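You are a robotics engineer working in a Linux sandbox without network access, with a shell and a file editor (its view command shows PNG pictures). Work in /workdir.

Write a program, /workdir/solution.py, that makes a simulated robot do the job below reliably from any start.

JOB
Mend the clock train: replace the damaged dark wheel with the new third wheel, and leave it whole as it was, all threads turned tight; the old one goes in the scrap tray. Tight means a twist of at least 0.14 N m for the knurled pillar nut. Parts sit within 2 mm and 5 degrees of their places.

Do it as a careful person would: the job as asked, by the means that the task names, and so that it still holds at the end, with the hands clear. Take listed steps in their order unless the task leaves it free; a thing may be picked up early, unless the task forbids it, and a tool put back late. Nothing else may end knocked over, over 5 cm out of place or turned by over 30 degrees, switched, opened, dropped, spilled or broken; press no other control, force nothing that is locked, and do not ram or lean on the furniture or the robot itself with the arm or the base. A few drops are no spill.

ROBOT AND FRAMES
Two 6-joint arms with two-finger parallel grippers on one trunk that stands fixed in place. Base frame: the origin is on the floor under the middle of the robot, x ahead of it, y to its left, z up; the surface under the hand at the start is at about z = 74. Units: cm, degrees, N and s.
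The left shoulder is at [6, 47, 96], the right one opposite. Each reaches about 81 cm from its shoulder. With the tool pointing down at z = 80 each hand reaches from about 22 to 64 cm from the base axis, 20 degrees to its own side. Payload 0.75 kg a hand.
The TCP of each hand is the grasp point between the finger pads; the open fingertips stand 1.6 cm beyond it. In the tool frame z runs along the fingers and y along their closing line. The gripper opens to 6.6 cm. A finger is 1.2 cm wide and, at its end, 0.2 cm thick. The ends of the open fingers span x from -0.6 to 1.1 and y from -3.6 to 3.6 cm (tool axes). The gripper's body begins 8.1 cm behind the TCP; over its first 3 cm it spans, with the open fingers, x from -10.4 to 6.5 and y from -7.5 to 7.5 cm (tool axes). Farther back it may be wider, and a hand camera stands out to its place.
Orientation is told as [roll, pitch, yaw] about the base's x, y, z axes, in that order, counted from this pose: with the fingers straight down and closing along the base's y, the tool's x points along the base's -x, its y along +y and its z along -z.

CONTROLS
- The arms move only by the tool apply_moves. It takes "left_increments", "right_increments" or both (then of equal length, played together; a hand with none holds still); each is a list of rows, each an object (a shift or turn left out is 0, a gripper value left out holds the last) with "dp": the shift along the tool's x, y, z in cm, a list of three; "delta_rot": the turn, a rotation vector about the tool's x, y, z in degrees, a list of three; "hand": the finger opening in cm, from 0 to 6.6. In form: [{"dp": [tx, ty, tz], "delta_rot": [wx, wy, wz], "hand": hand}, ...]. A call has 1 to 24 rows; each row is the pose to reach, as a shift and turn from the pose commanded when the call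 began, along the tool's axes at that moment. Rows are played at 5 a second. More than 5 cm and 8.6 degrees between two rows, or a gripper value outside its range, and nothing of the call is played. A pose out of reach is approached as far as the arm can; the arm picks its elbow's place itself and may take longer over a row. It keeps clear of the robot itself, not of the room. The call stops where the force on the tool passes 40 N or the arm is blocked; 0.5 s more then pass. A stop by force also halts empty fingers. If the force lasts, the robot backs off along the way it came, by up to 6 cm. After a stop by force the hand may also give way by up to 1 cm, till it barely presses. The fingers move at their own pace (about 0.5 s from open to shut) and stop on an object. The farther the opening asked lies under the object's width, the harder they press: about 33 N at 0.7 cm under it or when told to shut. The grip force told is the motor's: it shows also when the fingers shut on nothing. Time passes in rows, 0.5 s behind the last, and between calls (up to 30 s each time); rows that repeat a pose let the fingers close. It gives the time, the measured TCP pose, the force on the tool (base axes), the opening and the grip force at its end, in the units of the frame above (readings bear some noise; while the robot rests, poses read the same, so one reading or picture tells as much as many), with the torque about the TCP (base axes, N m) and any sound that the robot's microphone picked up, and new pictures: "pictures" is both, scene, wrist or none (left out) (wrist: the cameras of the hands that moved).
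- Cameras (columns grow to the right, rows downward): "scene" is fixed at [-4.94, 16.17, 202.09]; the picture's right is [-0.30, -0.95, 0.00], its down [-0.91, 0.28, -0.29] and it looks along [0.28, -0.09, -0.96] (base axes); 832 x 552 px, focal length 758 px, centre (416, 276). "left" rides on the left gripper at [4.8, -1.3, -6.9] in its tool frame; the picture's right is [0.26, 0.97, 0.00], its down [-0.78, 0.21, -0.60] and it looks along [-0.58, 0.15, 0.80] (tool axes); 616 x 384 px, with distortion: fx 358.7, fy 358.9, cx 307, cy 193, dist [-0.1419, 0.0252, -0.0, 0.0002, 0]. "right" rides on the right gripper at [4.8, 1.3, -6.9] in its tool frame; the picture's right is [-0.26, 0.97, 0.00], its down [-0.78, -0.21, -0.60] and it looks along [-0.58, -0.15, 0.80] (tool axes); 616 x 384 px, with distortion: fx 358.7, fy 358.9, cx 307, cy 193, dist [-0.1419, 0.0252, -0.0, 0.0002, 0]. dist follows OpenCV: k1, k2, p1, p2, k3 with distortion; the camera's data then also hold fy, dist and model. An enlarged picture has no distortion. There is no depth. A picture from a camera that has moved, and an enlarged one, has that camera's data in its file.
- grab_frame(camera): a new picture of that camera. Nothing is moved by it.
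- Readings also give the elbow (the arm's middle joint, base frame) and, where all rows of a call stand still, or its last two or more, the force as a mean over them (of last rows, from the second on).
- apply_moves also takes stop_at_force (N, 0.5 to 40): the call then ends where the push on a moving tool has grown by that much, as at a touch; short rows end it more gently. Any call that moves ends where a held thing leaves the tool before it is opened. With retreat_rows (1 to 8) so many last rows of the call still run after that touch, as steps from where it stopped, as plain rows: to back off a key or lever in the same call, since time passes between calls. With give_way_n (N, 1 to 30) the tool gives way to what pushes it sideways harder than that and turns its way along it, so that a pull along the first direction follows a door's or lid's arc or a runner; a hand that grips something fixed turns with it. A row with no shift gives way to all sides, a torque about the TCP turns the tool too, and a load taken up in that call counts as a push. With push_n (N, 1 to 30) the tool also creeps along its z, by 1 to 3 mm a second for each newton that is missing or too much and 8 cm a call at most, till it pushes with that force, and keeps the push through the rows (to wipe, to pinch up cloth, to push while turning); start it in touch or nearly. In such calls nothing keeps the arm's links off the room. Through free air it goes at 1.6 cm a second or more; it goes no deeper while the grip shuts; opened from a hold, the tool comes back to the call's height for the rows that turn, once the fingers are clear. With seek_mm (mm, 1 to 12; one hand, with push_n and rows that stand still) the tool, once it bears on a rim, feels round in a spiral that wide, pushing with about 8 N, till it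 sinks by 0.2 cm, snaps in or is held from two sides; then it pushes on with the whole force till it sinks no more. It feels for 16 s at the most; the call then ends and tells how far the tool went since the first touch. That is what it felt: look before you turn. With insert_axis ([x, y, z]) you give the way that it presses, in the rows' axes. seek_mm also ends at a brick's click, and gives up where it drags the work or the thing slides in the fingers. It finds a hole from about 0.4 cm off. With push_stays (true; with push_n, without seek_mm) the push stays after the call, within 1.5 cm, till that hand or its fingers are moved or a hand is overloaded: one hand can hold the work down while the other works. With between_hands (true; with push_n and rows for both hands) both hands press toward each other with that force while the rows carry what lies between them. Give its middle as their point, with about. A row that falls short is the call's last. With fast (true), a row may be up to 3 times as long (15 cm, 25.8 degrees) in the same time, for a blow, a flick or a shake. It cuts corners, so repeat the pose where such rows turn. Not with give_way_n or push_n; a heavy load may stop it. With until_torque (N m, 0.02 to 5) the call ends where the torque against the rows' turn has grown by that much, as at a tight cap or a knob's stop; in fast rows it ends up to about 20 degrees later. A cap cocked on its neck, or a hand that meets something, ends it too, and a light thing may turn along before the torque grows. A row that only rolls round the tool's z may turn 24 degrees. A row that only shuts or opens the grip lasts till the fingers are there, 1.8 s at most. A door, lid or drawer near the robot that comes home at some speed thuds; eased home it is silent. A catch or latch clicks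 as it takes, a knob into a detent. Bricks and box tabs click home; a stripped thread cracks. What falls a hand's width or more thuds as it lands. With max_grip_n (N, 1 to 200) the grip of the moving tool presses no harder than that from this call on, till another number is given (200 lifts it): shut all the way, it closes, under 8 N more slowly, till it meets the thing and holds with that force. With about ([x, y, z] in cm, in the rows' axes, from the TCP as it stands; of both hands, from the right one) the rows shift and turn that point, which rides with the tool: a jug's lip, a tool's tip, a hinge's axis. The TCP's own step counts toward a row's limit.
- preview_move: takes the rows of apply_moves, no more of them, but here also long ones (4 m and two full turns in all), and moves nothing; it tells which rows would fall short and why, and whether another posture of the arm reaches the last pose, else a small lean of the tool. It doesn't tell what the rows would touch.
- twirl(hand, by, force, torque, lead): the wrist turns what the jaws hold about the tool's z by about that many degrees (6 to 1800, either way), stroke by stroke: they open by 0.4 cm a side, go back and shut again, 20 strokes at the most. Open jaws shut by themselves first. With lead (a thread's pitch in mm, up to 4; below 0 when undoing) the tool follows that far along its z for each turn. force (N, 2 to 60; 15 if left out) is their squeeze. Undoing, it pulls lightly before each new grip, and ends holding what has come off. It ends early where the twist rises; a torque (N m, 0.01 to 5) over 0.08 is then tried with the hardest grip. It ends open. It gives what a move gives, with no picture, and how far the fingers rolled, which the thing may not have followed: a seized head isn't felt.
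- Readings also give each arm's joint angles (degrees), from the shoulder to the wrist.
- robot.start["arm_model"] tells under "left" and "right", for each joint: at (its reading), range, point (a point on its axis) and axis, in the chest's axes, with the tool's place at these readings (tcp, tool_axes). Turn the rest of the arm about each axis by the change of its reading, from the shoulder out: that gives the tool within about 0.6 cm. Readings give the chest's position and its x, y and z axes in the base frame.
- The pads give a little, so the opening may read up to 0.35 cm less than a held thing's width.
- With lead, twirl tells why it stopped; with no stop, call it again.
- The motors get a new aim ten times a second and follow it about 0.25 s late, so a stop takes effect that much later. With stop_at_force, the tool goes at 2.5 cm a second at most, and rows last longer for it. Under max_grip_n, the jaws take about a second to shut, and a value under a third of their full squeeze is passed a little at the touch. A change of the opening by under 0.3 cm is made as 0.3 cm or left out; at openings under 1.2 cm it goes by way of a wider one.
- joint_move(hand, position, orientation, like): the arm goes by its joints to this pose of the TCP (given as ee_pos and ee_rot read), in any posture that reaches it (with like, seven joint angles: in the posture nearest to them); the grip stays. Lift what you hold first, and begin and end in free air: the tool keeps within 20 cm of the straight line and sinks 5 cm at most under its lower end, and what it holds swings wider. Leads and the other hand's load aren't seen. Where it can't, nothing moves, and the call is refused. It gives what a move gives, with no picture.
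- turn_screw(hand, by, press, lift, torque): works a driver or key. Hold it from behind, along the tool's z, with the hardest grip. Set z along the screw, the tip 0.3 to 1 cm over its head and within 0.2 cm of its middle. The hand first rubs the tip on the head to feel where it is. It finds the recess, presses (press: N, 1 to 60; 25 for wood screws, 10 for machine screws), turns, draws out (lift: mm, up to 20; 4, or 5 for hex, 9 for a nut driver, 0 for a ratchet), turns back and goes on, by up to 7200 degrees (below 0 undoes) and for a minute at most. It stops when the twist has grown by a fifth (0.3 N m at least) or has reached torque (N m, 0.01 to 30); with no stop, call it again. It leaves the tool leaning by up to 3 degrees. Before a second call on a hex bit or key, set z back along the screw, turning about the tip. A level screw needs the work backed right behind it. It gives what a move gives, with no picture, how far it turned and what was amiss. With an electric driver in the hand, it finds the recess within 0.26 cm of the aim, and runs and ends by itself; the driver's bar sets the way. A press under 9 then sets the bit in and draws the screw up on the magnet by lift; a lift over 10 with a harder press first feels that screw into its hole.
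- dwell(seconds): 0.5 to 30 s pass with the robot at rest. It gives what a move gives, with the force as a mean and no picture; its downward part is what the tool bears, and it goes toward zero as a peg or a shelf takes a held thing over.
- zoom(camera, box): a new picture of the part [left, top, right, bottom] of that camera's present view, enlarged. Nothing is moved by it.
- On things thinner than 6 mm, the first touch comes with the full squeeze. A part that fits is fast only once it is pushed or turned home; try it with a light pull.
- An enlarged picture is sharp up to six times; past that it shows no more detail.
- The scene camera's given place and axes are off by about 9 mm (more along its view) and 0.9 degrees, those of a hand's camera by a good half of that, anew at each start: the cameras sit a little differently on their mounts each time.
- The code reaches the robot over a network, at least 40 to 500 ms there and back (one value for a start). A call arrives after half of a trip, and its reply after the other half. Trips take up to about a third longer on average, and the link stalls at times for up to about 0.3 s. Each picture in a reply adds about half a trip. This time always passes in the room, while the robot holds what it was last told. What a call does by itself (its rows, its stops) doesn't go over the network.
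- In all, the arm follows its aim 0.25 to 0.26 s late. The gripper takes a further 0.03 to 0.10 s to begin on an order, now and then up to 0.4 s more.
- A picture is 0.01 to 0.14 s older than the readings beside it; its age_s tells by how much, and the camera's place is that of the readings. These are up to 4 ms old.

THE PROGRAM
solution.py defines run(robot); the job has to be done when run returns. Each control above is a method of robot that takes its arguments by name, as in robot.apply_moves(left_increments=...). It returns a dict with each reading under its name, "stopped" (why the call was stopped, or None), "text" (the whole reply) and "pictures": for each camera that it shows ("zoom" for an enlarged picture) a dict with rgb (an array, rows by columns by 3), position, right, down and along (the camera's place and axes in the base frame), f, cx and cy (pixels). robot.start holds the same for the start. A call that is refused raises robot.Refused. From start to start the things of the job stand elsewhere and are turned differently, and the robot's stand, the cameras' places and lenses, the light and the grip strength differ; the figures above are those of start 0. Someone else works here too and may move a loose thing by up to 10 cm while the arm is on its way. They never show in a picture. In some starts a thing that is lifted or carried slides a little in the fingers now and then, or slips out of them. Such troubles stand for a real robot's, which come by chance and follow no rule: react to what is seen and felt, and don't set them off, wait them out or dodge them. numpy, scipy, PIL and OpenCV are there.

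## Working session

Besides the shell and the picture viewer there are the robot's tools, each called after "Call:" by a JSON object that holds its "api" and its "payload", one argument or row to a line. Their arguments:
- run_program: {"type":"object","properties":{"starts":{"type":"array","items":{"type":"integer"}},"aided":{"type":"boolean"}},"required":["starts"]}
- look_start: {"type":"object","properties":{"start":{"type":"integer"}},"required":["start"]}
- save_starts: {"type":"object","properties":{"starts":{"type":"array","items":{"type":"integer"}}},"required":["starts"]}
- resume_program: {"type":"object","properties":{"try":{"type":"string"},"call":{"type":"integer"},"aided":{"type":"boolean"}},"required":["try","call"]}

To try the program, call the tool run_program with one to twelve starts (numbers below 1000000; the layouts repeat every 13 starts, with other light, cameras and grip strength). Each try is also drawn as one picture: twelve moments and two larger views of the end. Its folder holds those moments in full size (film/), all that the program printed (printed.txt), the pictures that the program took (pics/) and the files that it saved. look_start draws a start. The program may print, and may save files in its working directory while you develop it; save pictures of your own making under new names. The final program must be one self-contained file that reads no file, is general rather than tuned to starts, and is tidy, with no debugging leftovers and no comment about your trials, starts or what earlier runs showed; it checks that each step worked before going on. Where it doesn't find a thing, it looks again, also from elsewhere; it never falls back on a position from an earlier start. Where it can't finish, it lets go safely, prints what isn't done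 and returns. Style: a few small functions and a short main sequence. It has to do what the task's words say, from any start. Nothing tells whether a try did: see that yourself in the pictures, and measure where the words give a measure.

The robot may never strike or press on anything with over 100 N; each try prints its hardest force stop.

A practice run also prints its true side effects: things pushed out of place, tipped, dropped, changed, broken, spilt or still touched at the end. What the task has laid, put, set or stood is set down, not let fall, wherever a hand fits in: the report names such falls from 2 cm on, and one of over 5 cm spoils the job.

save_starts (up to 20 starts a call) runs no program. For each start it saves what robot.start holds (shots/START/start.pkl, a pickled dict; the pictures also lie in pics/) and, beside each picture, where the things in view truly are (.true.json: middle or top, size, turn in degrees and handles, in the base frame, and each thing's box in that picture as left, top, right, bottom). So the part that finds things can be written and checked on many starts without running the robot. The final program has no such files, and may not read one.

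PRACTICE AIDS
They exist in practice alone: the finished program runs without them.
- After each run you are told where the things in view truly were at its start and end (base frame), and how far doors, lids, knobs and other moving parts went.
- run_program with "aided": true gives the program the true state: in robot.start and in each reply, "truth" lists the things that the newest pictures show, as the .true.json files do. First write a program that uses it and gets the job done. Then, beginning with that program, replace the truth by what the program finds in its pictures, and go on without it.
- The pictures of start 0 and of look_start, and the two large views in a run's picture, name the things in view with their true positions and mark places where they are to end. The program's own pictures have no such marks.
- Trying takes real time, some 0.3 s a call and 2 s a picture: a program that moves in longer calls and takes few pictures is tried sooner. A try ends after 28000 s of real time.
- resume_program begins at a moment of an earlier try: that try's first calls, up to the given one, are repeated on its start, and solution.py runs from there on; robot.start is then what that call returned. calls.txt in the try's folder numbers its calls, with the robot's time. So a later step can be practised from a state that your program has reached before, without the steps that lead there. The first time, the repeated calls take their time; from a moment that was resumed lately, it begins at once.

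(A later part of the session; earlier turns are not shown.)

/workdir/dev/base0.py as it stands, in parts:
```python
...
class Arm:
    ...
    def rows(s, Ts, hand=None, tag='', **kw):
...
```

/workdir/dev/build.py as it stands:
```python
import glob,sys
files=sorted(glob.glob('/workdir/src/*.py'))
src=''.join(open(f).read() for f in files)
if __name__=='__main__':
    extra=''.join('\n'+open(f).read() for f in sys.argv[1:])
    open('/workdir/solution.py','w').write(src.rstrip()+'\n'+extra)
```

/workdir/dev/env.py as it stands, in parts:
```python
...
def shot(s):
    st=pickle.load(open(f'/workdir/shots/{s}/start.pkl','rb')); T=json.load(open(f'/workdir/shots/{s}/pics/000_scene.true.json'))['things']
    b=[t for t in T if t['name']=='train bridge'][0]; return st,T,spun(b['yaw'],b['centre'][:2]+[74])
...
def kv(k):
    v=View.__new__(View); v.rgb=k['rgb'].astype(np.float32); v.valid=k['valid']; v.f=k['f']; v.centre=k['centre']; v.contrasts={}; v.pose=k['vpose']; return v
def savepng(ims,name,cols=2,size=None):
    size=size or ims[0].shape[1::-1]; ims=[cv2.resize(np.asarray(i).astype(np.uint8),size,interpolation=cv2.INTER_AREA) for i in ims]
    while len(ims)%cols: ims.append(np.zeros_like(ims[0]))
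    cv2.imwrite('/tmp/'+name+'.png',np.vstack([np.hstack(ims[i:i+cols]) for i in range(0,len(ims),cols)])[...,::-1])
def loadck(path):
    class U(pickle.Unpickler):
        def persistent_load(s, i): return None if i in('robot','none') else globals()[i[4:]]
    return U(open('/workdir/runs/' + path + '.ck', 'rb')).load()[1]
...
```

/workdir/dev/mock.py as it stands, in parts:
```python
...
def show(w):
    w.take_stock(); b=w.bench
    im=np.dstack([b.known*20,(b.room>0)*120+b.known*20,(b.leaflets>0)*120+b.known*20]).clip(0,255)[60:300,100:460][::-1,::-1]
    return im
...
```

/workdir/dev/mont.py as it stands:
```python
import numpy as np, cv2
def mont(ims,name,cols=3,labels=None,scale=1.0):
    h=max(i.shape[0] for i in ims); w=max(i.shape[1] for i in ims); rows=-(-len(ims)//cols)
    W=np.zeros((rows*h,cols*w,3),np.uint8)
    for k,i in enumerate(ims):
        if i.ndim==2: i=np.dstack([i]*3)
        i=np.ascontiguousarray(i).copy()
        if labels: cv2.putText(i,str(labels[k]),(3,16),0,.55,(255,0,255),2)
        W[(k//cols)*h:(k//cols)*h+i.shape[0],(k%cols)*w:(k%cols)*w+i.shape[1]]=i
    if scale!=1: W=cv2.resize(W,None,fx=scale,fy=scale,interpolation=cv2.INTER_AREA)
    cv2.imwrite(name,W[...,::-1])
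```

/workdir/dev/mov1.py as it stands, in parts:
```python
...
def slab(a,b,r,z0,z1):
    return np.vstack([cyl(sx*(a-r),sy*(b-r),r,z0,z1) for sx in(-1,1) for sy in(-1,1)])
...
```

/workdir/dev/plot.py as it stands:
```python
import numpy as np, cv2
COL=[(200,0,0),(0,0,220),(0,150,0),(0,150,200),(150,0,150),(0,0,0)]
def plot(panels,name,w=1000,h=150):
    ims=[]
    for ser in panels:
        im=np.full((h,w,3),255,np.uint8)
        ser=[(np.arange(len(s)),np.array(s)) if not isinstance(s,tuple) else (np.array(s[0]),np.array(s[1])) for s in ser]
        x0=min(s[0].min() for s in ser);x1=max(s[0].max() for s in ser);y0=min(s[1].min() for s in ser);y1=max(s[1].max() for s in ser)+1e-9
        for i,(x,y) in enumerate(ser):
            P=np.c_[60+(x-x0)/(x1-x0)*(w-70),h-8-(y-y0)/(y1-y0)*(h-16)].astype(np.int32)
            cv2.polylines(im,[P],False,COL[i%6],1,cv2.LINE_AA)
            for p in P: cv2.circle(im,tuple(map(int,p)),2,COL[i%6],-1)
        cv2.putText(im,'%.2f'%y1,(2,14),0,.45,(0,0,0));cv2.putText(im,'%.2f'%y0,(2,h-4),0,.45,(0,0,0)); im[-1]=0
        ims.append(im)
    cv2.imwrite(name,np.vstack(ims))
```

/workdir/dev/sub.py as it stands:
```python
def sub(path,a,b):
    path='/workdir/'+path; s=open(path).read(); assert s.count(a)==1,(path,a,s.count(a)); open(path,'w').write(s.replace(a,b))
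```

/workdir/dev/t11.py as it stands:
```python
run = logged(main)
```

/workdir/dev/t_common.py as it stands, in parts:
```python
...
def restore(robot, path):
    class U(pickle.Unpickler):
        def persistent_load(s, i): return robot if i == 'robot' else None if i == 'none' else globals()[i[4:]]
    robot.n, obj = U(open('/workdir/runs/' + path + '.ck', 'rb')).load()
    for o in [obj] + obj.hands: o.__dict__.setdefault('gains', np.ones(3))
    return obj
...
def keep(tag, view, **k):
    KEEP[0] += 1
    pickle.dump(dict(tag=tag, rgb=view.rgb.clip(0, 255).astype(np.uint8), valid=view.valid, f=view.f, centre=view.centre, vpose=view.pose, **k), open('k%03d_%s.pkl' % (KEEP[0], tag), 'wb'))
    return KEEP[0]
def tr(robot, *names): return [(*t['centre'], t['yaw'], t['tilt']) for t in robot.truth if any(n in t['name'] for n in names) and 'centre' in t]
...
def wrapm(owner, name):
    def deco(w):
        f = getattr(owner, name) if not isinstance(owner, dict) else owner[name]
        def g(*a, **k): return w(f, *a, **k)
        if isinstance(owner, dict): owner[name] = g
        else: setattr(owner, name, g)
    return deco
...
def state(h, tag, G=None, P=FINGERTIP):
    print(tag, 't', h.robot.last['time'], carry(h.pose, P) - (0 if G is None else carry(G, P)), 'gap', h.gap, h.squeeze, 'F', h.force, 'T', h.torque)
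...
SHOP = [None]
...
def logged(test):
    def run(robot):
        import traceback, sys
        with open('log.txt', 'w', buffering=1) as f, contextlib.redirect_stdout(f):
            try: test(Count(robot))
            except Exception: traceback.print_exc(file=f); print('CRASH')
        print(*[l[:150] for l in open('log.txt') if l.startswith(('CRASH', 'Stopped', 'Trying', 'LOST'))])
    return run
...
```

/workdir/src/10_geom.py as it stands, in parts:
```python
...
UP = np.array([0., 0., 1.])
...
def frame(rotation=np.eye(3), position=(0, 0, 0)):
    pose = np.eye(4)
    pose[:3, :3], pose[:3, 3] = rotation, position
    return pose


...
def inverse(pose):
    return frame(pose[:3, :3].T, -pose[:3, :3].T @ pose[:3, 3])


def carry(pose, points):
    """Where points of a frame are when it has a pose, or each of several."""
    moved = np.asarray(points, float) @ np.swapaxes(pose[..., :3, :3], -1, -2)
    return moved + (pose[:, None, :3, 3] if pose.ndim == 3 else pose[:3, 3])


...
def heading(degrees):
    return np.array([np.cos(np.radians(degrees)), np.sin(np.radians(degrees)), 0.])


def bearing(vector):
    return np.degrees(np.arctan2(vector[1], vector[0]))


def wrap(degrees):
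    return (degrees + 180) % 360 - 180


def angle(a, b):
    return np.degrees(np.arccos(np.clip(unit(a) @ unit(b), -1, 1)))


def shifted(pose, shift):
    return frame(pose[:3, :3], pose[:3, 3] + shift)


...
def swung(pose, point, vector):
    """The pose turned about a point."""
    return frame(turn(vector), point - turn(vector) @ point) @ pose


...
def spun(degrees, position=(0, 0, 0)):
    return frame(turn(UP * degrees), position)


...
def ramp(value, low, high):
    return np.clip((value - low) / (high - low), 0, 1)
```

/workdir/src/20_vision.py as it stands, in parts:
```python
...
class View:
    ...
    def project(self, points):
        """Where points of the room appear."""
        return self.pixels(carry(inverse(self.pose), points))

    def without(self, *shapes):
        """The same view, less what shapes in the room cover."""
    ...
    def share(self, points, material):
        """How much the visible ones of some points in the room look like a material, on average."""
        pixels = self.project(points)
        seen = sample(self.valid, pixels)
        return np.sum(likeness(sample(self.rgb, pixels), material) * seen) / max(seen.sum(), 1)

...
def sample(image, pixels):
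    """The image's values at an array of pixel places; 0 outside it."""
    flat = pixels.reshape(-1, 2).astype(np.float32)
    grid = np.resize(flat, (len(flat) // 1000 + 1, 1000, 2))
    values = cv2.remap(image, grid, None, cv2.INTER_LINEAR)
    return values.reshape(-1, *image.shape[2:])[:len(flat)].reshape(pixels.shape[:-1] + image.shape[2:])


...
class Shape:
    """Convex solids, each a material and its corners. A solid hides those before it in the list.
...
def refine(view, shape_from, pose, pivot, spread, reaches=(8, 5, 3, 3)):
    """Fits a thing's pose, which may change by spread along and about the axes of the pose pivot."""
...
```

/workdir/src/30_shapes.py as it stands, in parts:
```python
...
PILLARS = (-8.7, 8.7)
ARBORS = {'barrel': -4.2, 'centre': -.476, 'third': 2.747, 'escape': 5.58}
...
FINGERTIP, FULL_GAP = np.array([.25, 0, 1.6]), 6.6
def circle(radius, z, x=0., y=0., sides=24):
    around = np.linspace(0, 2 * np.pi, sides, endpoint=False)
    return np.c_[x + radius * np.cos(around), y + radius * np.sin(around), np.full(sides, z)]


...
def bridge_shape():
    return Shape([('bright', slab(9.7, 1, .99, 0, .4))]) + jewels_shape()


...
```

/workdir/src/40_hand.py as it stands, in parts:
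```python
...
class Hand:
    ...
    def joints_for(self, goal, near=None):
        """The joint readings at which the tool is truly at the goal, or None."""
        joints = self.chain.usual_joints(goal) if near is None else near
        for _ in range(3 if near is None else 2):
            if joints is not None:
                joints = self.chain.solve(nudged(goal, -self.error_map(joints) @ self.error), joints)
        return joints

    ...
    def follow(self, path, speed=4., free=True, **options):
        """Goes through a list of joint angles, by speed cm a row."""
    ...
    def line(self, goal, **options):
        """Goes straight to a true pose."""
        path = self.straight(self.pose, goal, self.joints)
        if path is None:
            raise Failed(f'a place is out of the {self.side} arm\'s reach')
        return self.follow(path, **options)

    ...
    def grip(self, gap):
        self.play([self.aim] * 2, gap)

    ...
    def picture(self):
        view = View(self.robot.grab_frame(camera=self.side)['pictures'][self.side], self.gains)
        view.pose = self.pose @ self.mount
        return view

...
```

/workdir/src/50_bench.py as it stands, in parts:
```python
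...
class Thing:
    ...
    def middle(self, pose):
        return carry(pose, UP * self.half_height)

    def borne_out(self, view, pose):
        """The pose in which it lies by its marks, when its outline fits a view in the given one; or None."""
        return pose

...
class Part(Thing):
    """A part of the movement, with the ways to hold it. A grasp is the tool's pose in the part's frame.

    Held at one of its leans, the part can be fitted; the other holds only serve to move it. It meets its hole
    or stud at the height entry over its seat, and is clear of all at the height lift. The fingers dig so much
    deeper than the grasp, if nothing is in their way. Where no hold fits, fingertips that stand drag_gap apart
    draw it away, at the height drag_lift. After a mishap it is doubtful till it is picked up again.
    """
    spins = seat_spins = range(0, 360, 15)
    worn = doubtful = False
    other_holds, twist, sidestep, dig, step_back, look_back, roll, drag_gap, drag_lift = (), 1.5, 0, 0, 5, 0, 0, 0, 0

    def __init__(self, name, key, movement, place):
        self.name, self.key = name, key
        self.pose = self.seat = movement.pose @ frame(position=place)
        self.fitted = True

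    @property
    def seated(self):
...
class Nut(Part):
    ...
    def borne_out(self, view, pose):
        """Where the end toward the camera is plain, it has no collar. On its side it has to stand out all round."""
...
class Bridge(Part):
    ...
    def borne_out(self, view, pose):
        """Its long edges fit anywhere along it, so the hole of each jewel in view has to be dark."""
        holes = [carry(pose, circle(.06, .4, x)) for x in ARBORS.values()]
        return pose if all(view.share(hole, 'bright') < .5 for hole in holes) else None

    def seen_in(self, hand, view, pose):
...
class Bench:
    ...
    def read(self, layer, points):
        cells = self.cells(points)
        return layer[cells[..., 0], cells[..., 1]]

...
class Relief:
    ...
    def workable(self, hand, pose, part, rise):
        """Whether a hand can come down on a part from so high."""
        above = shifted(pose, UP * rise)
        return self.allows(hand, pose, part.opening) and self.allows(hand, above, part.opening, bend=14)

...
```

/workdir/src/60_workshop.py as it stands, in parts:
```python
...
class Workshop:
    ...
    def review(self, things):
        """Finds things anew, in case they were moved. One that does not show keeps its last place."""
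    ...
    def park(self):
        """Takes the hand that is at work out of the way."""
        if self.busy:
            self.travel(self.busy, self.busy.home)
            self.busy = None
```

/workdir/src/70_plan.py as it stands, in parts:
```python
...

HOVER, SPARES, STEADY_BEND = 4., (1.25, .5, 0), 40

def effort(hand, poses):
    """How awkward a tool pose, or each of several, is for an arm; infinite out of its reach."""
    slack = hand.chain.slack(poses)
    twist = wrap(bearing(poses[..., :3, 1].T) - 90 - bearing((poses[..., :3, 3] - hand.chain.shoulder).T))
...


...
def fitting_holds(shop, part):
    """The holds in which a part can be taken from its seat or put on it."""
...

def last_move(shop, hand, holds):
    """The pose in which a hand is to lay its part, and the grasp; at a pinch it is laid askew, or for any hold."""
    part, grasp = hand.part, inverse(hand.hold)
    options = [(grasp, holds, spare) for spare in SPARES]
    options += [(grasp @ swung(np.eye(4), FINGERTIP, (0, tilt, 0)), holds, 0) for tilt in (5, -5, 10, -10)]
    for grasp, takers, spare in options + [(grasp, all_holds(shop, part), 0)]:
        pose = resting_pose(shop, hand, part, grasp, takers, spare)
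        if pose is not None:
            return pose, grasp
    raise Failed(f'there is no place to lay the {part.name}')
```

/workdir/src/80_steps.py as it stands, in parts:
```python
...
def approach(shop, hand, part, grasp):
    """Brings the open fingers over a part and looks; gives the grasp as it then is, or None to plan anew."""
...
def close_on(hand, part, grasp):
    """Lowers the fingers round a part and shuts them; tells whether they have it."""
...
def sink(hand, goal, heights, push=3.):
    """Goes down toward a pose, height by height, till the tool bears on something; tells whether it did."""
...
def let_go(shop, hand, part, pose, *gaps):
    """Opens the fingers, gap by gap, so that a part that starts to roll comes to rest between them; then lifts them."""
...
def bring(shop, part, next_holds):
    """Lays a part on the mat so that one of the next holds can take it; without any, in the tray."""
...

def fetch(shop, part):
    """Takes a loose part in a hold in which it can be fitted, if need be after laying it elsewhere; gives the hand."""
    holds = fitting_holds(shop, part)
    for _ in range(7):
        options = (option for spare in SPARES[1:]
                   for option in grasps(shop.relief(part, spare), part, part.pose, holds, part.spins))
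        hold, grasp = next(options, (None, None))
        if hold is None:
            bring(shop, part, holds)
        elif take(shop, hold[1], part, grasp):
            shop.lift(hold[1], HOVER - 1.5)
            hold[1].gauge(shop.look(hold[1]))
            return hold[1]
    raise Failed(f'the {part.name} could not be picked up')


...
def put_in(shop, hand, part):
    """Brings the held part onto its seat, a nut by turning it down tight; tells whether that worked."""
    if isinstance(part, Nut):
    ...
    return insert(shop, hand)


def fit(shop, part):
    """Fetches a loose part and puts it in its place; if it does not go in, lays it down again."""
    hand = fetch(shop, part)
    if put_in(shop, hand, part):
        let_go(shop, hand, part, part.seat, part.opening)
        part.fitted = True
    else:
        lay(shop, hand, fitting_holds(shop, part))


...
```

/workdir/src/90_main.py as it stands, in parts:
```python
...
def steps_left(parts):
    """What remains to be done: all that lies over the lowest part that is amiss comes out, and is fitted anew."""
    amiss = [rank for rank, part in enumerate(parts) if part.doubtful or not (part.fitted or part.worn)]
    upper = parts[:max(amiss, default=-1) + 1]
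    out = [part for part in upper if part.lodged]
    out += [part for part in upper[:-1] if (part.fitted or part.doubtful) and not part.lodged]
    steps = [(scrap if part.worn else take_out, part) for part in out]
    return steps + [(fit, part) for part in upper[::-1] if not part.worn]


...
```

View /tmp/b.png

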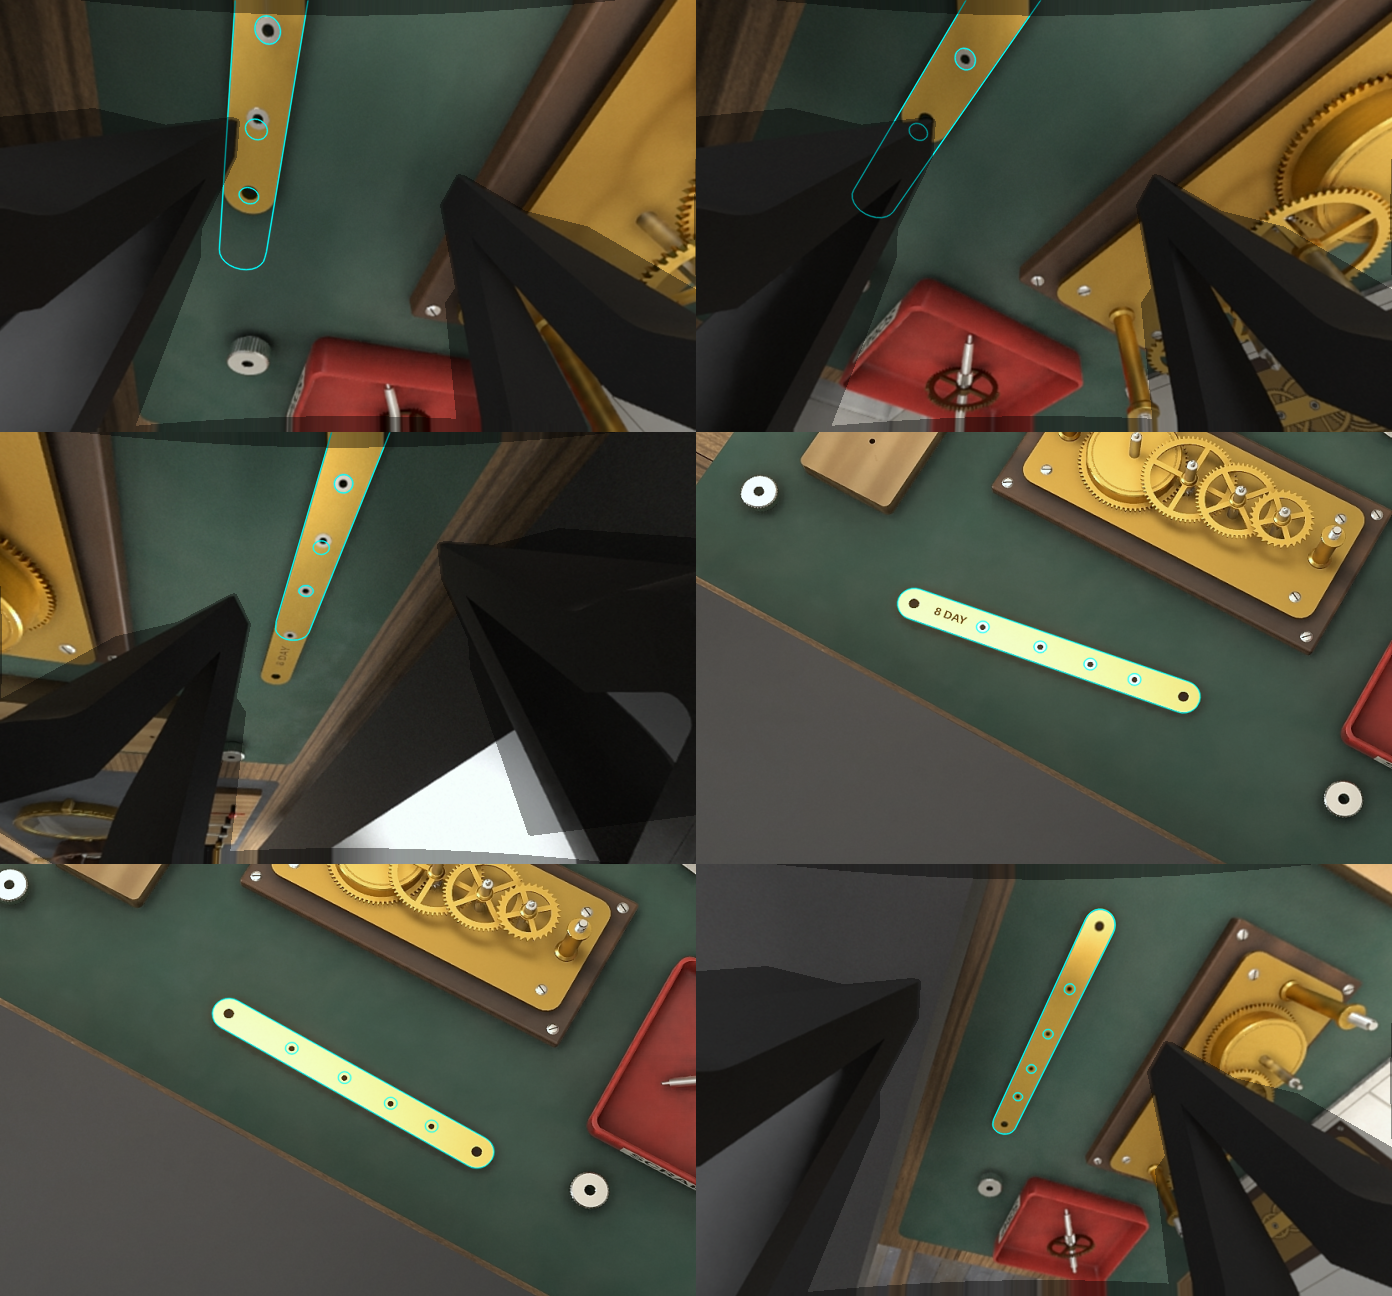

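```bash
cd /workdir; cat > dev/btest2.py <<'EOF'
exec(open('/workdir/dev/env.py').read())
import os
def load():
    D=pickle.load(open('/tmp/bset.pkl','rb')); TM={s:shot(s)[2] for s in range(13)}; out=[]
    model=slab(11.2,5.48,.15,0,1)
    for n,k,t in D:
        s=int(n.split('start')[1].split('/')[0]); c=k['others'][0][0][1]
        R=Rotation.align_vectors(c-c.mean(0),model-model.mean(0))[0].as_matrix(); M=frame(R,c.mean(0)-R@model.mean(0))
        W=M@inverse(TM[s%13]); T=W@spun(t['yaw'],t['centre']); P=k['fitpose']
        e=carry(inverse(T),carry(P,UP*.2)); dy=wrap(bearing(P[:3,0])-bearing(T[:3,0]))
        v=kv(k); v=v.without(Shape([x for sh in k['others'] for x in sh if x[0] not in('wood','red')]))
        out.append(dict(n=n,v=v,P=P,e=e,dy=dy,tilt=t['tilt'],k=k,T=T))
    return out
EOF
cat > /tmp/b3.py <<'EOF'
exec(open('/workdir/dev/btest2.py').read())
D=load(); rows=[]
holes=sorted([*ARBORS.values(),*PILLARS])
for d in D:
    v,P=d['v'],d['P']
    fit=refine(v,lambda *a:bridge_shape()+Shape([('no bright', circle(.17, .4, x)) for x in ARBORS.values()]),P,P,[.001]*6,(3,))
    d['sup'],d['cnt']=fit.support,fit.count
    if not(fit.support>.5 and fit.count*max(fit.support+.3,1)>50): continue
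    good=abs(d['e'][0])<.8 and abs(d['e'][1])<1.2 and abs(d['dy'])<20
    old=all(v.share(carry(P,circle(.06,.4,x)),'bright')<.5 for x in ARBORS.values())
    disc=lambda x:np.vstack([circle(r,.4,x) for r in(.06,.14,.22)])
    vis=[sample(v.valid,v.project(carry(P,disc(x)))).mean()>.9 for x in holes]
    hs=[v.share(carry(P,disc(x)),'bright') for x in holes]
    ends=[v.share(carry(P,circle(.3,.2,x)),'bright') for x in(-10.6,10.6)]
    rows.append((good,d['tilt'],old,max(hs),max(ends),sum(vis),d['n'],d['e'][0],d['dy'],fit.support))
G=[r for r in rows if r[0] and r[1]<30]; F=[r for r in rows if r[0] and r[1]>150]; B=[r for r in rows if not r[0]]
print(len(G),len(F),len(B))
q=lambda R,i:np.percentile([r[i] for r in R],[0,2,10,50,90,98,100])
for nm,R in(('good',G),('flip',F),('bad',B)): print(nm,'old ok',sum(r[2] for r in R),'holes',q(R,3),'ends',q(R,4),'vis',q(R,5))
for r in sorted(G,key=lambda r:-r[3])[:5]+sorted(G,key=lambda r:-r[4])[:3]: print('G',r[6],r[2],np.array(r[3:6]+r[7:]))
for r in sorted(B,key=lambda r:r[3])[:12]: print('B',r[6],r[1],r[2],np.array(r[3:6]+r[7:]))
EOF
python3 /tmp/b3.py
```

```text
181 14 13
good old ok 180 holes [0.   0.   0.01 0.09 0.29 0.35 1.  ] ends [0. 0. 0. 0. 0. 0. 0.] vis [3. 3. 3. 4. 6. 6. 6.]
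flip old ok 4 holes [0.42 0.44 0.51 0.91 1.   1.   1.  ] ends [0. 0. 0. 0. 0. 0. 0.] vis [4. 4. 4. 6. 6. 6. 6.]
bad old ok 2 holes [0.   0.22 0.93 1.   1.   1.   1.  ] ends [0.   0.   0.15 0.81 0.99 1.   1.  ] vis [1.   1.72 4.   6.   6.   6.   6.  ]
G 030_start39/k070 True [ 1.    0.    4.   -0.26 -0.33  0.72]
G 031_start54/k019 True [ 0.75  0.    6.   -0.01  0.04  0.76]
G 043_start60/k053 True [ 0.49  0.    4.    0.07 -0.17  0.81]
G 043_start67/k054 True [ 0.36  0.    4.   -0.03 -0.55  0.98]
G 042_start110/k020 True [ 0.35  0.    4.   -0.27  0.63  0.79]
G 030_start30/k021 True [ 0.02  0.    4.   -0.12  0.16  0.8 ]
G 030_start30/k028 True [0.07 0.   6.   0.02 0.24 0.83]
G 030_start30/k053 True [ 0.03  0.    4.   -0.14  0.56  0.8 ]
B 056_start169/k073 0 True [  0.     0.     1.     4.92 179.98   0.81]
B 056_start169/k079 0 True [  0.92   1.     4.     5.03 179.86   0.73]
B 056_start169/k075 0 False [  0.94   0.     4.     4.85 179.59   0.6 ]
B 042_start100/k033 0 False [  0.96   0.77   6.   -12.3  -14.8    0.51]
B 030_start31/k018 180 False [   1.      0.96    6.      1.36 -179.79    0.56]
B 056_start169/k077 0 False [ 1.    1.    5.    2.91 -0.37  0.57]
B 056_start169/k080 0 False [1.   0.92 6.   3.17 0.34 0.58]
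B 056_start169/k091 180 False [  1.     0.81   6.     2.23 179.79   0.57]
B 056_start169/k092 180 False [  1.     0.8    6.    -1.48 179.78   0.6 ]
B 056_start169/k122 180 False [  1.     0.83   6.     2.23 179.79   0.57]
B 056_start169/k123 180 False [  1.     0.78   6.    -1.49 179.78   0.59]
B 056_start169/k153 180 False [  1.     0.82   6.     2.23 179.79   0.57]
```

```bash
cd /workdir; cat > /tmp/b4.py <<'EOF'
exec(open('/workdir/dev/btest2.py').read())
D=load(); holes=sorted([*ARBORS.values(),*PILLARS]); ims=[]
disc=lambda x:np.vstack([circle(r,.4,x) for r in(.06,.14,.22)])
seen=set()
for d in D:
    v,P=d['v'],d['P']
    good=abs(d['e'][0])<.8 and abs(d['e'][1])<1.2 and abs(d['dy'])<20
    if good and (d['tilt']>150 or d['n'] in('030_start39/k070','031_start54/k019','043_start60/k053')):
        hs=np.array([v.share(carry(P,disc(x)),'bright') for x in holes]); key=(d['n'][:12],round(hs.sum(),0),v.f//50)
        if key in seen: continue
        seen.add(key); print(d['n'],d['tilt'],hs,d['e'])
        g=np.stack(np.meshgrid(np.linspace(-11,11,880),np.linspace(1.4,-1.4,112),[.4]),-1)[:,:,0]
        im=sample(v.rgb,v.project(carry(P,g.reshape(-1,3)))).reshape(112,880,3).clip(0,255).astype(np.uint8).copy()
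        for x in holes: cv2.circle(im,(int((x+11)*40),56),9,(255,0,255),1)
        ims.append(im)
savepng(ims,'b',cols=1)
EOF
python3 /tmp/b4.py
```

```text
030_start31/k017 180 [0.19 0.79 0.72 0.62 0.59 0.01] [ 0.03  0.03 -0.  ]
030_start31/k026 180 [0.41 0.98 0.96 0.99 1.   0.41] [ 0.32 -0.06 -0.05]
030_start39/k070 8 [0.   0.   0.02 0.   0.13 1.  ] [-0.26 -0.14  0.26]
031_start54/k019 0 [0.46 0.   0.16 0.01 0.04 0.75] [-0.01  0.05 -0.05]
042_start109/k073 180 [0.   0.42 0.33 0.34 0.   0.  ] [ 0.26 -0.1   0.21]
043_start60/k053 0 [0.49 0.   0.   0.   0.   0.  ] [ 0.07 -0.12  0.36]
056_start169/k090 180 [0.27 0.91 0.87 0.82 0.69 0.06] [-0.04 -0.02 -0.27]
056_start169/k097 180 [0.44 0.77 0.91 0.91 0.88 0.35] [ 0.01 -0.21  0.14]
056_start169/k101 180 [0.43 1.   0.99 0.93 0.87 0.48] [-0.1  -0.02  0.21]
```

View /tmp/b.png

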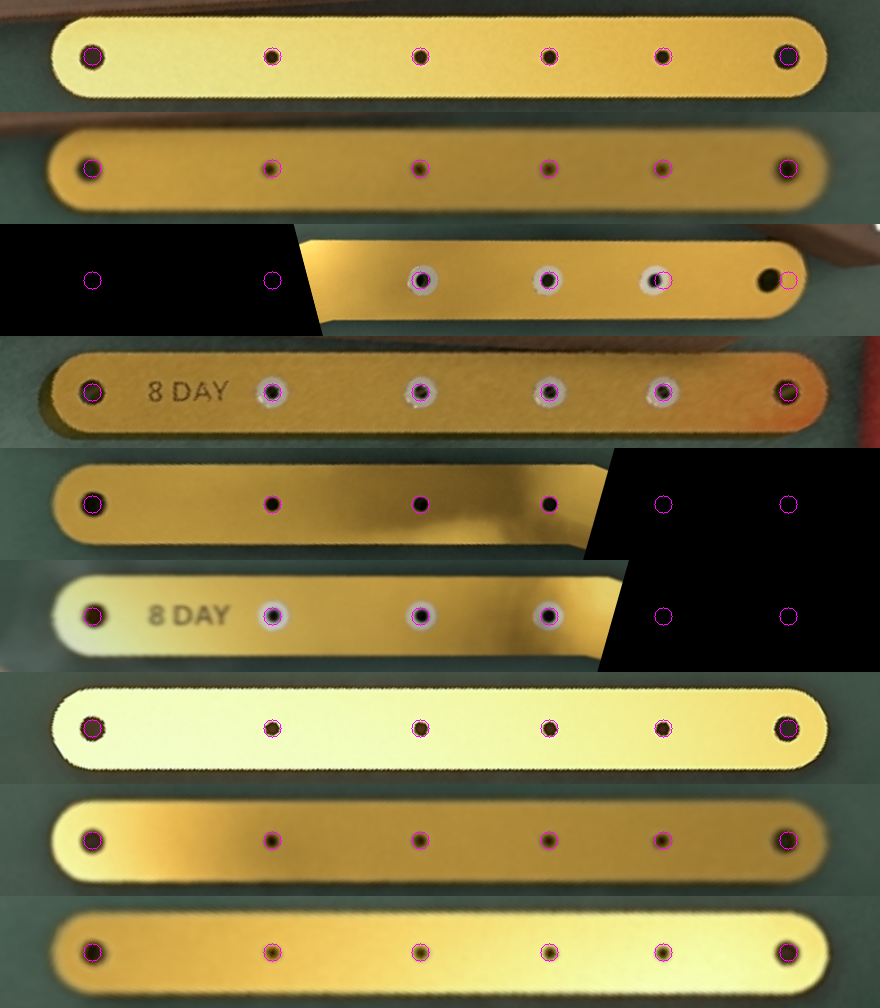

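```bash
cd /workdir; cat > /tmp/ed2.py <<'EOF'
exec(open('/workdir/dev/sub.py').read())
H,B,W,P,S,M=['src/'+n+'.py' for n in ('40_hand','50_bench','60_workshop','70_plan','80_steps','90_main')]
sub(B,'''        """Its long edges fit anywhere along it, so the hole of each jewel in view has to be dark."""
        holes = [carry(pose, circle(.06, .4, x)) for x in ARBORS.values()]
        return pose if all(view.share(hole, 'bright') < .5 for hole in holes) else None
''','''        """Its long edges fit anywhere along it, so its pivot holes have to show. They have steel rims only on top."""
        rings = [[carry(pose, circle(radius, .4, x)) for radius in (.03, .12, .3, .7)] for x in ARBORS.values()]
        pixels = view.project(np.array(rings))
        _, green, blue = np.moveaxis(sample(view.rgb, pixels)[sample(view.valid, pixels)[:, :3].all((1, 2))] + 4, -1, 0)
        if len(green) < 2 or np.any(green[:, :2].min((1, 2)) > .75 * np.median(green[:, 3], 1)):
            return None
        rim, body = np.median(np.log(green / blue), 2).mean(0)[2:]
        self.flipped = self.astray and rim > .6 * body
        return pose
''')
sub(B,"""    worn = doubtful = False
""","""    worn = doubtful = flipped = False
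""")
EOF
python3 /tmp/ed2.py; cat > /tmp/b5.py <<'EOF'
exec(open('/workdir/dev/btest2.py').read())
D=load(); rows=[]; b=Bridge.__new__(Bridge); b.astray=True
for d in D:
    view,pose=d['v'],d['P']
    fit=refine(view,b.shape,pose,pose,[.001]*6,(3,))
    if not(fit.support>.5 and fit.count*max(fit.support+.3,1)>50): continue
    good=abs(d['e'][0])<.8 and abs(d['e'][1])<1.2 and abs(d['dy'])<20
    ok=b.borne_out(view,pose) is not None
    rings = [[carry(pose, circle(radius, .4, x)) for radius in (.03, .12, .3, .7)] for x in ARBORS.values()]
    pixels = view.project(np.array(rings))
    _, green, blue = np.moveaxis(sample(view.rgb, pixels)[sample(view.valid, pixels)[:, :3].all((1, 2))] + 4, -1, 0)
    dark=(green[:, :2].min((1, 2))/np.median(green[:, 3], 1)).max() if len(green) else 9
    rim, body = np.median(np.log(green / blue), 2).mean(0)[2:] if len(green) else (0,1)
    rows.append((good,d['tilt'],ok,dark,rim/body,len(green),d['n'],ok and b.flipped))
G=[r for r in rows if r[0] and r[1]<30]; F=[r for r in rows if r[0] and r[1]>150]; B=[r for r in rows if not r[0]]
q=lambda R,i:np.percentile([r[i] for r in R],[0,2,10,50,90,98,100])
for nm,R in(('good',G),('flip',F),('bad',B)): print(nm,len(R),'ok',sum(r[2] for r in R),'flipped',sum(r[7] for r in R),'dark',q(R,3),'rim',q(R,4),'n',q(R,5))
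for r in G+F+B:
    if r[2]!=r[0]: print(r)
EOF
python3 /tmp/b5.py
```

```text
good 181 ok 181 flipped 0 dark [0.03 0.05 0.07 0.12 0.22 0.25 0.27] rim [0.07 0.11 0.12 0.14 0.16 0.17 0.26] n [2. 2. 2. 3. 4. 4. 4.]
flip 14 ok 14 flipped 14 dark [0.06 0.06 0.07 0.16 0.33 0.35 0.35] rim [0.91 0.91 0.92 0.98 0.99 0.99 1.  ] n [3. 3. 3. 4. 4. 4. 4.]
bad 13 ok 1 flipped 1 dark [0.14 0.25 0.67 0.99 1.   1.   1.  ] rim [0.13 0.19 0.45 0.99 1.   1.05 1.06] n [1.   1.48 3.2  4.   4.   4.   4.  ]
(np.False_, 0, True, np.float32(0.59834105), np.float32(0.6428476), 4, '056_start169/k075', np.True_)
```

```bash
cd /workdir; cat > /tmp/ed3.py <<'EOF'
exec(open('/workdir/dev/sub.py').read())
H,B,W,P,S,M=['src/'+n+'.py' for n in ('40_hand','50_bench','60_workshop','70_plan','80_steps','90_main')]
sub(B,"> .75 * np.median(green","> .5 * np.median(green")
sub(P,'''def last_move(''','''def turning_move(shop, bridge):
    """A hand, and its grasp near an end of the lying bridge, with which it can turn that end over end; or None."""
    relief = shop.relief(bridge)
    options = [(hand, shifted(bridge.grasp(spin, lean), (end, 0, 0))) for hand in shop.hands
               for end in (-END_GRIP, END_GRIP) for spin in bridge.spins for lean in bridge.leans]
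    for hand, grasp in sorted(options, key=lambda option: effort(option[0], bridge.pose @ option[1])):
        poses = [bridge.pose @ grasp] + turning_poses(bridge.pose, grasp)
        if all(relief.workable(hand, pose, bridge, HOVER) for pose in poses):
            return hand, grasp
    return None


def turning_poses(pose, grasp):
    """The tool's way from over the gripped end of a hanging bridge to the other end, as it is laid down."""
    tip, sense = carry(grasp, FINGERTIP), np.sign(carry(grasp, FINGERTIP)[0])
    poses = []
    for tilt in np.arange(0, 91, 10):
        out, up = (END_GRIP + 9.5) * heading(90 - tilt)[:2]
        leaned = swung(grasp, tip, (0, -sense * 25 * ramp(tilt, 80, 30), 0))
        poses.append(pose @ shifted(leaned, (-sense * min(out, 2 * END_GRIP), 0, up)))
    return poses


def last_move(''')
sub(P,"""HOVER, SPARES, STEADY_BEND = 4., (1.25, .5, 0), 40""","""HOVER, SPARES, STEADY_BEND, END_GRIP = 4., (1.25, .5, 0), 40, 7.""")
sub(S,'''def fetch(''','''def turn_over(shop, bridge):
    """Lifts the bridge by one end, so loosely that it swings down; sets it on its other end and lays it over."""
    hand, grasp = turning_move(shop, bridge) or (None, None)
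    if hand is None:
        return bring(shop, bridge, fitting_holds(shop, bridge))
    grasp = approach(shop, hand, bridge, grasp)
    if grasp is not None and bridge.flipped and close_on(hand, bridge, grasp):
        hand.grip(bridge.width - .3)
        top, *arc, end = turning_poses(bridge.pose, grasp)
        for pose in (shifted(bridge.pose @ grasp, UP * (END_GRIP + 12)), shifted(top, UP * 2.5)):
            hand.line(pose, speed=1.5)
        sink(hand, top, np.r_[.8:-2:-.3])
        hand.follow([hand.joints_for(pose, hand.joints) for pose in arc], speed=1, free=False)
        sink(hand, end, np.r_[.7, .15:-.9:-.25])
        let_go(shop, hand, bridge, bridge.pose @ spun(180), bridge.opening)
        shop.review([bridge])


def fetch(''')
sub(S,"""    if put_in(shop, hand, part):
        let_go""","""    if not part.flipped and put_in(shop, hand, part):
        let_go""")
sub(M,"""    steps = [(scrap if part.worn else take_out, part) for part in out]
""","""    steps = [(turn_over, part) for part in upper if part.flipped]
    steps += [(scrap if part.worn else take_out, part) for part in out]
""")
EOF
python3 /tmp/ed3.py; cat > dev/t19.py <<'EOF'
def T(robot): return [(np.round(t[:3], 1), t[3], t[4]) for t in tr(robot, 'bridge')]
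SPY = [False]
@wrapm(Hand, 'follow')
def _(f, h, path, *a, **k):
    if not SPY[0] or not h.part: return f(h, path, *a, **k)
    if len(path) == 8 and k.get('speed') == 1:
        for part in (path[:2], path[2:4], path[4:6], path[6:]): r = f(h, part, *a, **k); keep('turn', h.picture()); state(h, ' arc'); print('     ', T(h.robot))
        return r
    r = f(h, path, *a, **k)
    if k.get('speed') == 1.5: keep('turn', h.picture()); print('     ', T(h.robot))
    state(h, ' mv'); return r
def test(robot):
    w = SHOP[0] = restore(robot, CK); w.parts[4].worn = True; b = w.parts[2]; b.astray = True
    for k in range(3):
        t = time.process_time(); m = turning_move(w, b); print('MOVE', m and (m[0].side, carry(m[1], FINGERTIP), angle(m[1][:3, 2], -UP)), b.middle(b.pose), 'cpu %.1f' % (time.process_time() - t))
        SPY[0] = True; A = Bridge.borne_out; b.flipped = True
        Bridge.borne_out = lambda s, *a: (A(s, *a), print('   flipped', s.flipped), setattr(s, 'flipped', True))[0]
        try: turn_over(w, b)
        finally: SPY[0] = False; Bridge.borne_out = A
        print('AFTER', b.middle(b.pose), bearing(b.pose[:3, 0]), T(robot), 't', robot.last['time'])
    w.park()
CK = '056_start169/take_out2'
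run = logged(test)
EOF
cat > /tmp/p1.py <<'EOF'
exec(open('/workdir/dev/env.py').read())
for d in sorted(glob.glob('/workdir/runs/056*')):
    out=[]
    for ck in ('take_out2','fit3'):
        try: w=loadck(d[14:]+'/'+ck)
        except Exception: continue
        b=w.parts[2]; t=time.time(); m=turning_move(w,b); out.append((b.middle(b.pose)[:2].round(), m and (m[0].side,int(carry(m[1],FINGERTIP)[0]),round(angle(m[1][:3,2],-UP))), round(time.time()-t,1)))
    print(d[-3:],*out)
EOF
python3 /tmp/p1.py; grep CHECKPOINT runs/056_start169/log.txt | head -4; python3 dev/build.py dev/t_common.py dev/t11.py dev/t19.py
```

```text
167 (array([28.,  4.]), ('left', 7, 0), 0.1) (array([28.,  4.]), ('left', 7, 0), 0.1)
168 (array([27.,  3.]), ('left', 7, 0), 0.1) (array([27.,  3.]), ('right', -7, 12), 0.1)
169 (array([27.,  2.]), ('left', 7, 0), 0.1) (array([27.,  2.]), ('left', 7, 0), 0.1)
170 (array([28.,  3.]), ('left', 7, 0), 0.1) (array([28.,  3.]), ('left', 7, 0), 0.1)
171 (array([42., -6.]), None, 0.1) (array([42., -6.]), None, 0.1)
172 (array([33., -8.]), ('right', -7, 0), 0.1) (array([33., -8.]), ('right', -7, 0), 0.1)
173 (array([27., -5.]), None, 0.2) (array([27., -5.]), None, 0.2)
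174 (array([27., -1.]), ('right', -7, 0), 0.1) (array([27., -1.]), None, 0.1)
175 (array([28.,  2.]), ('left', 7, 0), 0.1) (array([28.,  2.]), ('left', 7, 0), 0.1)
205 (array([37., -9.]), ('right', -7, 0), 0.1) (array([37., -9.]), ('right', -7, 0), 0.1)
208 (array([27.,  6.]), None, 0.3) (array([27.,  6.]), None, 0.3)
211 (array([33., -8.]), ('right', -7, 0), 0.1) (array([33., -8.]), ('right', -7, 0), 0.1)
CHECKPOINT take_out0 call 57 t 122.3
CHECKPOINT take_out1 call 104 t 225.1
CHECKPOINT take_out2 call 126 t 255.8
CHECKPOINT take_out3 call 154 t 297.6
```

Call:
{"api": "resume_program", "payload": {
  "try": "056_start169",
  "call": 126,
  "aided": true
}}

```text
start 169: the program ran to its end; ended at 415 s after 104 calls; force stops 0; side effects: none; picture: runs/057_start169/film.png
truly, at the start (base frame, cm): spring barrel middle [38.5, 8.2, 78.9], turned -90.0 degrees; centre wheel middle [38.5, 4.5, 78.9], turned -90.0 degrees; third wheel middle [30.8, 16.9, 75.7], turned 88.0 degrees; escape wheel middle [38.5, -1.6, 78.9], turned -90.0 degrees; train bridge middle [38.5, 4.0, 81.8], turned -90.0 degrees; knurled pillar nut middle [38.5, 12.7, 82.7], turned -90.0 degrees; knurled pillar nut middle [38.5, -4.7, 82.7], turned -90.0 degrees; damaged dark wheel middle [38.5, 1.2, 78.9], turned -90.0 degrees; scrap top [35.5, -16.5, 74.4], turned -90.0 degrees; wheel block middle [36.0, 23.0, 75.0], turned -90.0 degrees; scrap tray middle [35.5, -16.5, 75.2], turned -90.0 degrees; leaflet middle [60.8, 6.8, 87.3], turned -101.0 degrees; sweep hand middle [25.5, 43.5, 76.1], turned -90.0 degrees
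truly, at the end (base frame, cm): spring barrel middle [38.5, 8.2, 78.9], turned -90.0 degrees; centre wheel middle [38.5, 4.5, 78.9], turned -90.0 degrees; third wheel middle [30.8, 16.9, 75.7], turned 88.0 degrees; escape wheel middle [38.5, -1.6, 78.9], turned -90.0 degrees; train bridge middle [24.5, 7.1, 74.2], turned -89.0 degrees; knurled pillar nut middle [25.6, 27.4, 74.7], turned 29.0 degrees; knurled pillar nut middle [25.7, -13.0, 74.7], turned -75.0 degrees; damaged dark wheel middle [38.5, 1.2, 78.9], turned -90.0 degrees; scrap top [35.5, -16.5, 74.4], turned -90.0 degrees; glazed clock bezel middle [42.0, 54.5, 74.7], turned -90.0 degrees; long clock hand middle [25.9, 49.0, 76.0], turned -90.0 degrees; hour stud middle [27.9, 59.8, 76.1], turned -90.0 degrees; sweep hand middle [25.5, 43.5, 76.1], turned -90.0 degrees; short clock hand middle [25.0, 54.5, 76.0], turned -90.0 degrees; hands board middle [25.7, 53.0, 75.0], turned -90.0 degrees; hour stud middle [23.5, 59.8, 76.1], turned -90.0 degrees
```

```bash
cd /workdir; cut -c1-150 runs/057_start169/log.txt | grep -v "settle\|sight" | head -75
```

```text
MOVE ('left', array([7.  , 0.  , 0.05]), np.float64(0.0)) [27.13  1.65 74.2 ] cpu 0.1
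   flipped True
  spot k2 train bridge False [27.14  1.77 74.57] az -90 tilt 1 sup 0.88 n 114 cpu 0.5
   flipped True
  spot k4 train bridge False [27.24  1.74 74.5 ] az -90 tilt 0 sup 0.83 n 80 cpu 0.3
   flipped True
  spot k6 train bridge False [27.21  1.72 74.33] az -90 tilt 0 sup 1.00 n 109 cpu 0.4
   flipped False
  spot k8 train bridge True [27.19  1.77 74.54] az -90 tilt 1 sup 0.91 n 153 cpu 0.4
      [(array([27.5, -0.3, 87.7]), -90.0, 45)]
 mv t 282.3 [27.25 -5.25 92.59] gap 1.99 16.2 F [-2.8  7.5 -3. ] T [-0.11 -0.04  0.06]
      [(array([27.5, -3.2, 86.2]), -90.0, 71)]
 mv t 284.8 [27.21 -5.39 92.72] gap 1.99 15.5 F [ 2.  -5.7 -1.5] T [0.04 0.03 0.06]
 mv t 286.0 [27.15 -5.44 91.17] gap 1.99 15.5 F [-0.5 -1.7 -0.1] T [0.03 0.04 0.04]
 mv t 286.9 [27.22 -5.4  90.78] gap 1.99 15.3 F [-1.9  2.6 -1.5] T [-0.02  0.04 -0.06]
 mv t 287.9 [27.21 -5.48 90.46] gap 1.99 15.5 F [-1.7  3.4 -2.4] T [-0.04 -0.05  0.04]
 mv t 288.9 [27.26 -5.52 90.43] gap 1.99 16.0 F [ 1.9 -3.9 -1.5] T [-0.02 -0.01  0.05]
 mv t 290.0 [27.22 -5.39 89.89] gap 1.99 15.7 F [-0.8  0.3 -0.4] T [-0.01  0.05  0.01]
 mv t 291.0 [27.2  -5.51 89.79] gap 1.99 15.8 F [ 0.9 -0.4  1.8] T [ 0.1 -0.1  0. ]
 mv t 292.2 [27.28 -5.69 89.72] gap 1.99 15.6 F [-0.3 -0.2  3.3] T [0.07 0.09 0.  ]
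 arc t 294.6 [27.27  0.12 89.68] gap 1.99 15.5 F [ 0.9 -4.8 -0.9] T [0.07 0.01 0.03]
      [(array([27.5,  2.4, 83.2]), -89.0, 70)]
 arc t 296.9 [27.31  4.96 87.33] gap 1.99 15.6 F [-0.1 -1.2  2. ] T [ 0.02  0.01 -0.07]
      [(array([27.6,  9.1, 81.8]), -91.0, 53)]
 arc t 299.1 [27.26  8.3  82.62] gap 1.99 15.4 F [ 1.3 -0.9  1.9] T [ 0.07  0.04 -0.03]
      [(array([27.5, 14.1, 79.1]), -90.0, 31)]
 arc t 301.3 [27.25  8.61 77.  ] gap 1.99 15.6 F [-0.8  3.1 -0.7] T [-0.1  0.   0. ]
      [(array([27.5, 15.3, 75.8]), -90.0, 10)]
 mv t 302.8 [27.22  8.66 74.87] gap 1.99 15.4 F [ 0.  -0.1  1. ] T [ 0.07  0.04 -0.04]
 mv t 304.1 [27.22  8.67 74.3 ] gap 1.99 15.4 F [-2.1  1.2  0.9] T [0.07 0.06 0.01]
 mv t 305.1 [27.23  8.67 74.17] gap 1.99 15.4 F [-2.7  4.   6.4] T [-0.01 -0.05  0.1 ]
  spot k15 train bridge False [27.33  5.65 74.15] az -90 tilt 0 sup 0.31 n 100 cpu 0.6
   flipped False
  spot k16 train bridge True [27.43 15.5  73.86] az -90 tilt 0 sup 0.94 n 301 cpu 0.6
AFTER [27.36 15.43 74.2 ] -90.12297291675314 [(array([27.5, 15.4, 74.2]), -90.0, 0)] t 313.5
MOVE None [27.36 15.43 74.2 ] cpu 0.3
 DRAG train bridge right [27.36 15.43 74.2 ] [-0.52 -2.95  0.  ]
   flipped False
  spot k18 train bridge True [27.33 15.34 74.25] az -90 tilt 0 sup 0.75 n 149 cpu 0.5
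   flipped False
  spot k19 train bridge True [26.91 13.33 73.85] az -91 tilt 0 sup 0.99 n 323 cpu 0.6
   dragged [-0.53 -2.16 -0.  ]
  rest r spare 1.25 [27.   2.  74.2] tool tilt 24 slack 15.0 cpu 0.0
   flipped False
  spot k21 train bridge True [26.79 13.22 74.26] az -91 tilt 0 sup 0.77 n 162 cpu 0.6
 mv t 368.7 [26.73 13.13 75.01] gap 1.96 30.2 F [ 2.3  5.9 -4.2] T [0.04 0.02 0.03]
 mv t 371.7 [26.92  2.02 78.35] gap 1.96 29.8 F [ 0.7  0.7 -0.3] T [-0.02  0.04  0.03]
  gauge True [ 0.01 -0.   -0.05 -0.05 -0.52 -0.19] at [ 0.44 -0.    1.7 ] sup 0.95 n 55 tilt 0.4 
  rest r spare 1.25 None  cpu 0.0
  rest r spare 0.5 [27.    2.   74.23] tool tilt 24 slack 14.8 cpu 0.1
 mv t 373.7 [26.98  2.05 78.42] gap 1.96 30.1 F [-1.  -2.2 -0.6] T [ 0.05 -0.04  0.01]
 mv t 375.3 [26.88  2.14 74.91] gap 1.96 29.5 F [-1.9 -2.6  0.9] T [-0.04  0.06  0.01]
 mv t 376.7 [26.96  2.23 74.46] gap 1.96 30.3 F [-2.3 -3.4  2. ] T [-0.12  0.01  0.01]
 mv t 377.9 [27.09  2.37 74.47] gap 1.96 29.9 F [-2.2 -3.5  2.8] T [0.11 0.02 0.04]
 mv t 379.2 [27.16  2.51 74.46] gap 1.96 30.3 F [-0.3 -0.6  7.6] T [-0.18  0.08  0.02]
   flipped False
  spot k25 train bridge True [27.25  2.35 74.58] az -91 tilt 1 sup 0.83 n 135 cpu 0.4
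AFTER [27.3   2.62 74.2 ] -90.61014791262429 [(array([27.6,  2.6, 74.2]), -90.0, 0)] t 384.7
MOVE ('left', array([7.  , 0.  , 0.05]), np.float64(0.0)) [27.3   2.62 74.2 ] cpu 0.1
  spot k27 train bridge False [30.36  3.33 74.21] az -142 tilt 0 sup 0.26 n 8 cpu 0.4
  spot k29 train bridge False [27.92  1.3  74.21] az -6 tilt 0 sup 0.04 n 3 cpu 0.3
  spot k31 train bridge False [30.55  2.51 74.22] az -148 tilt 0 sup 0.20 n 8 cpu 0.3
  spot k33 train bridge False [23.99  1.82 74.44] az 101 tilt 0 sup 0.09 n 12 cpu 0.4
   flipped False
  spot k34 train bridge True [24.36  7.24 73.84] az -89 tilt 0 sup 0.89 n 294 cpu 0.6
AFTER [24.29  7.2  74.2 ] -89.4326139396379 [(array([24.5,  7.1, 74.2]), -89.0, 0)] t 410.3
```

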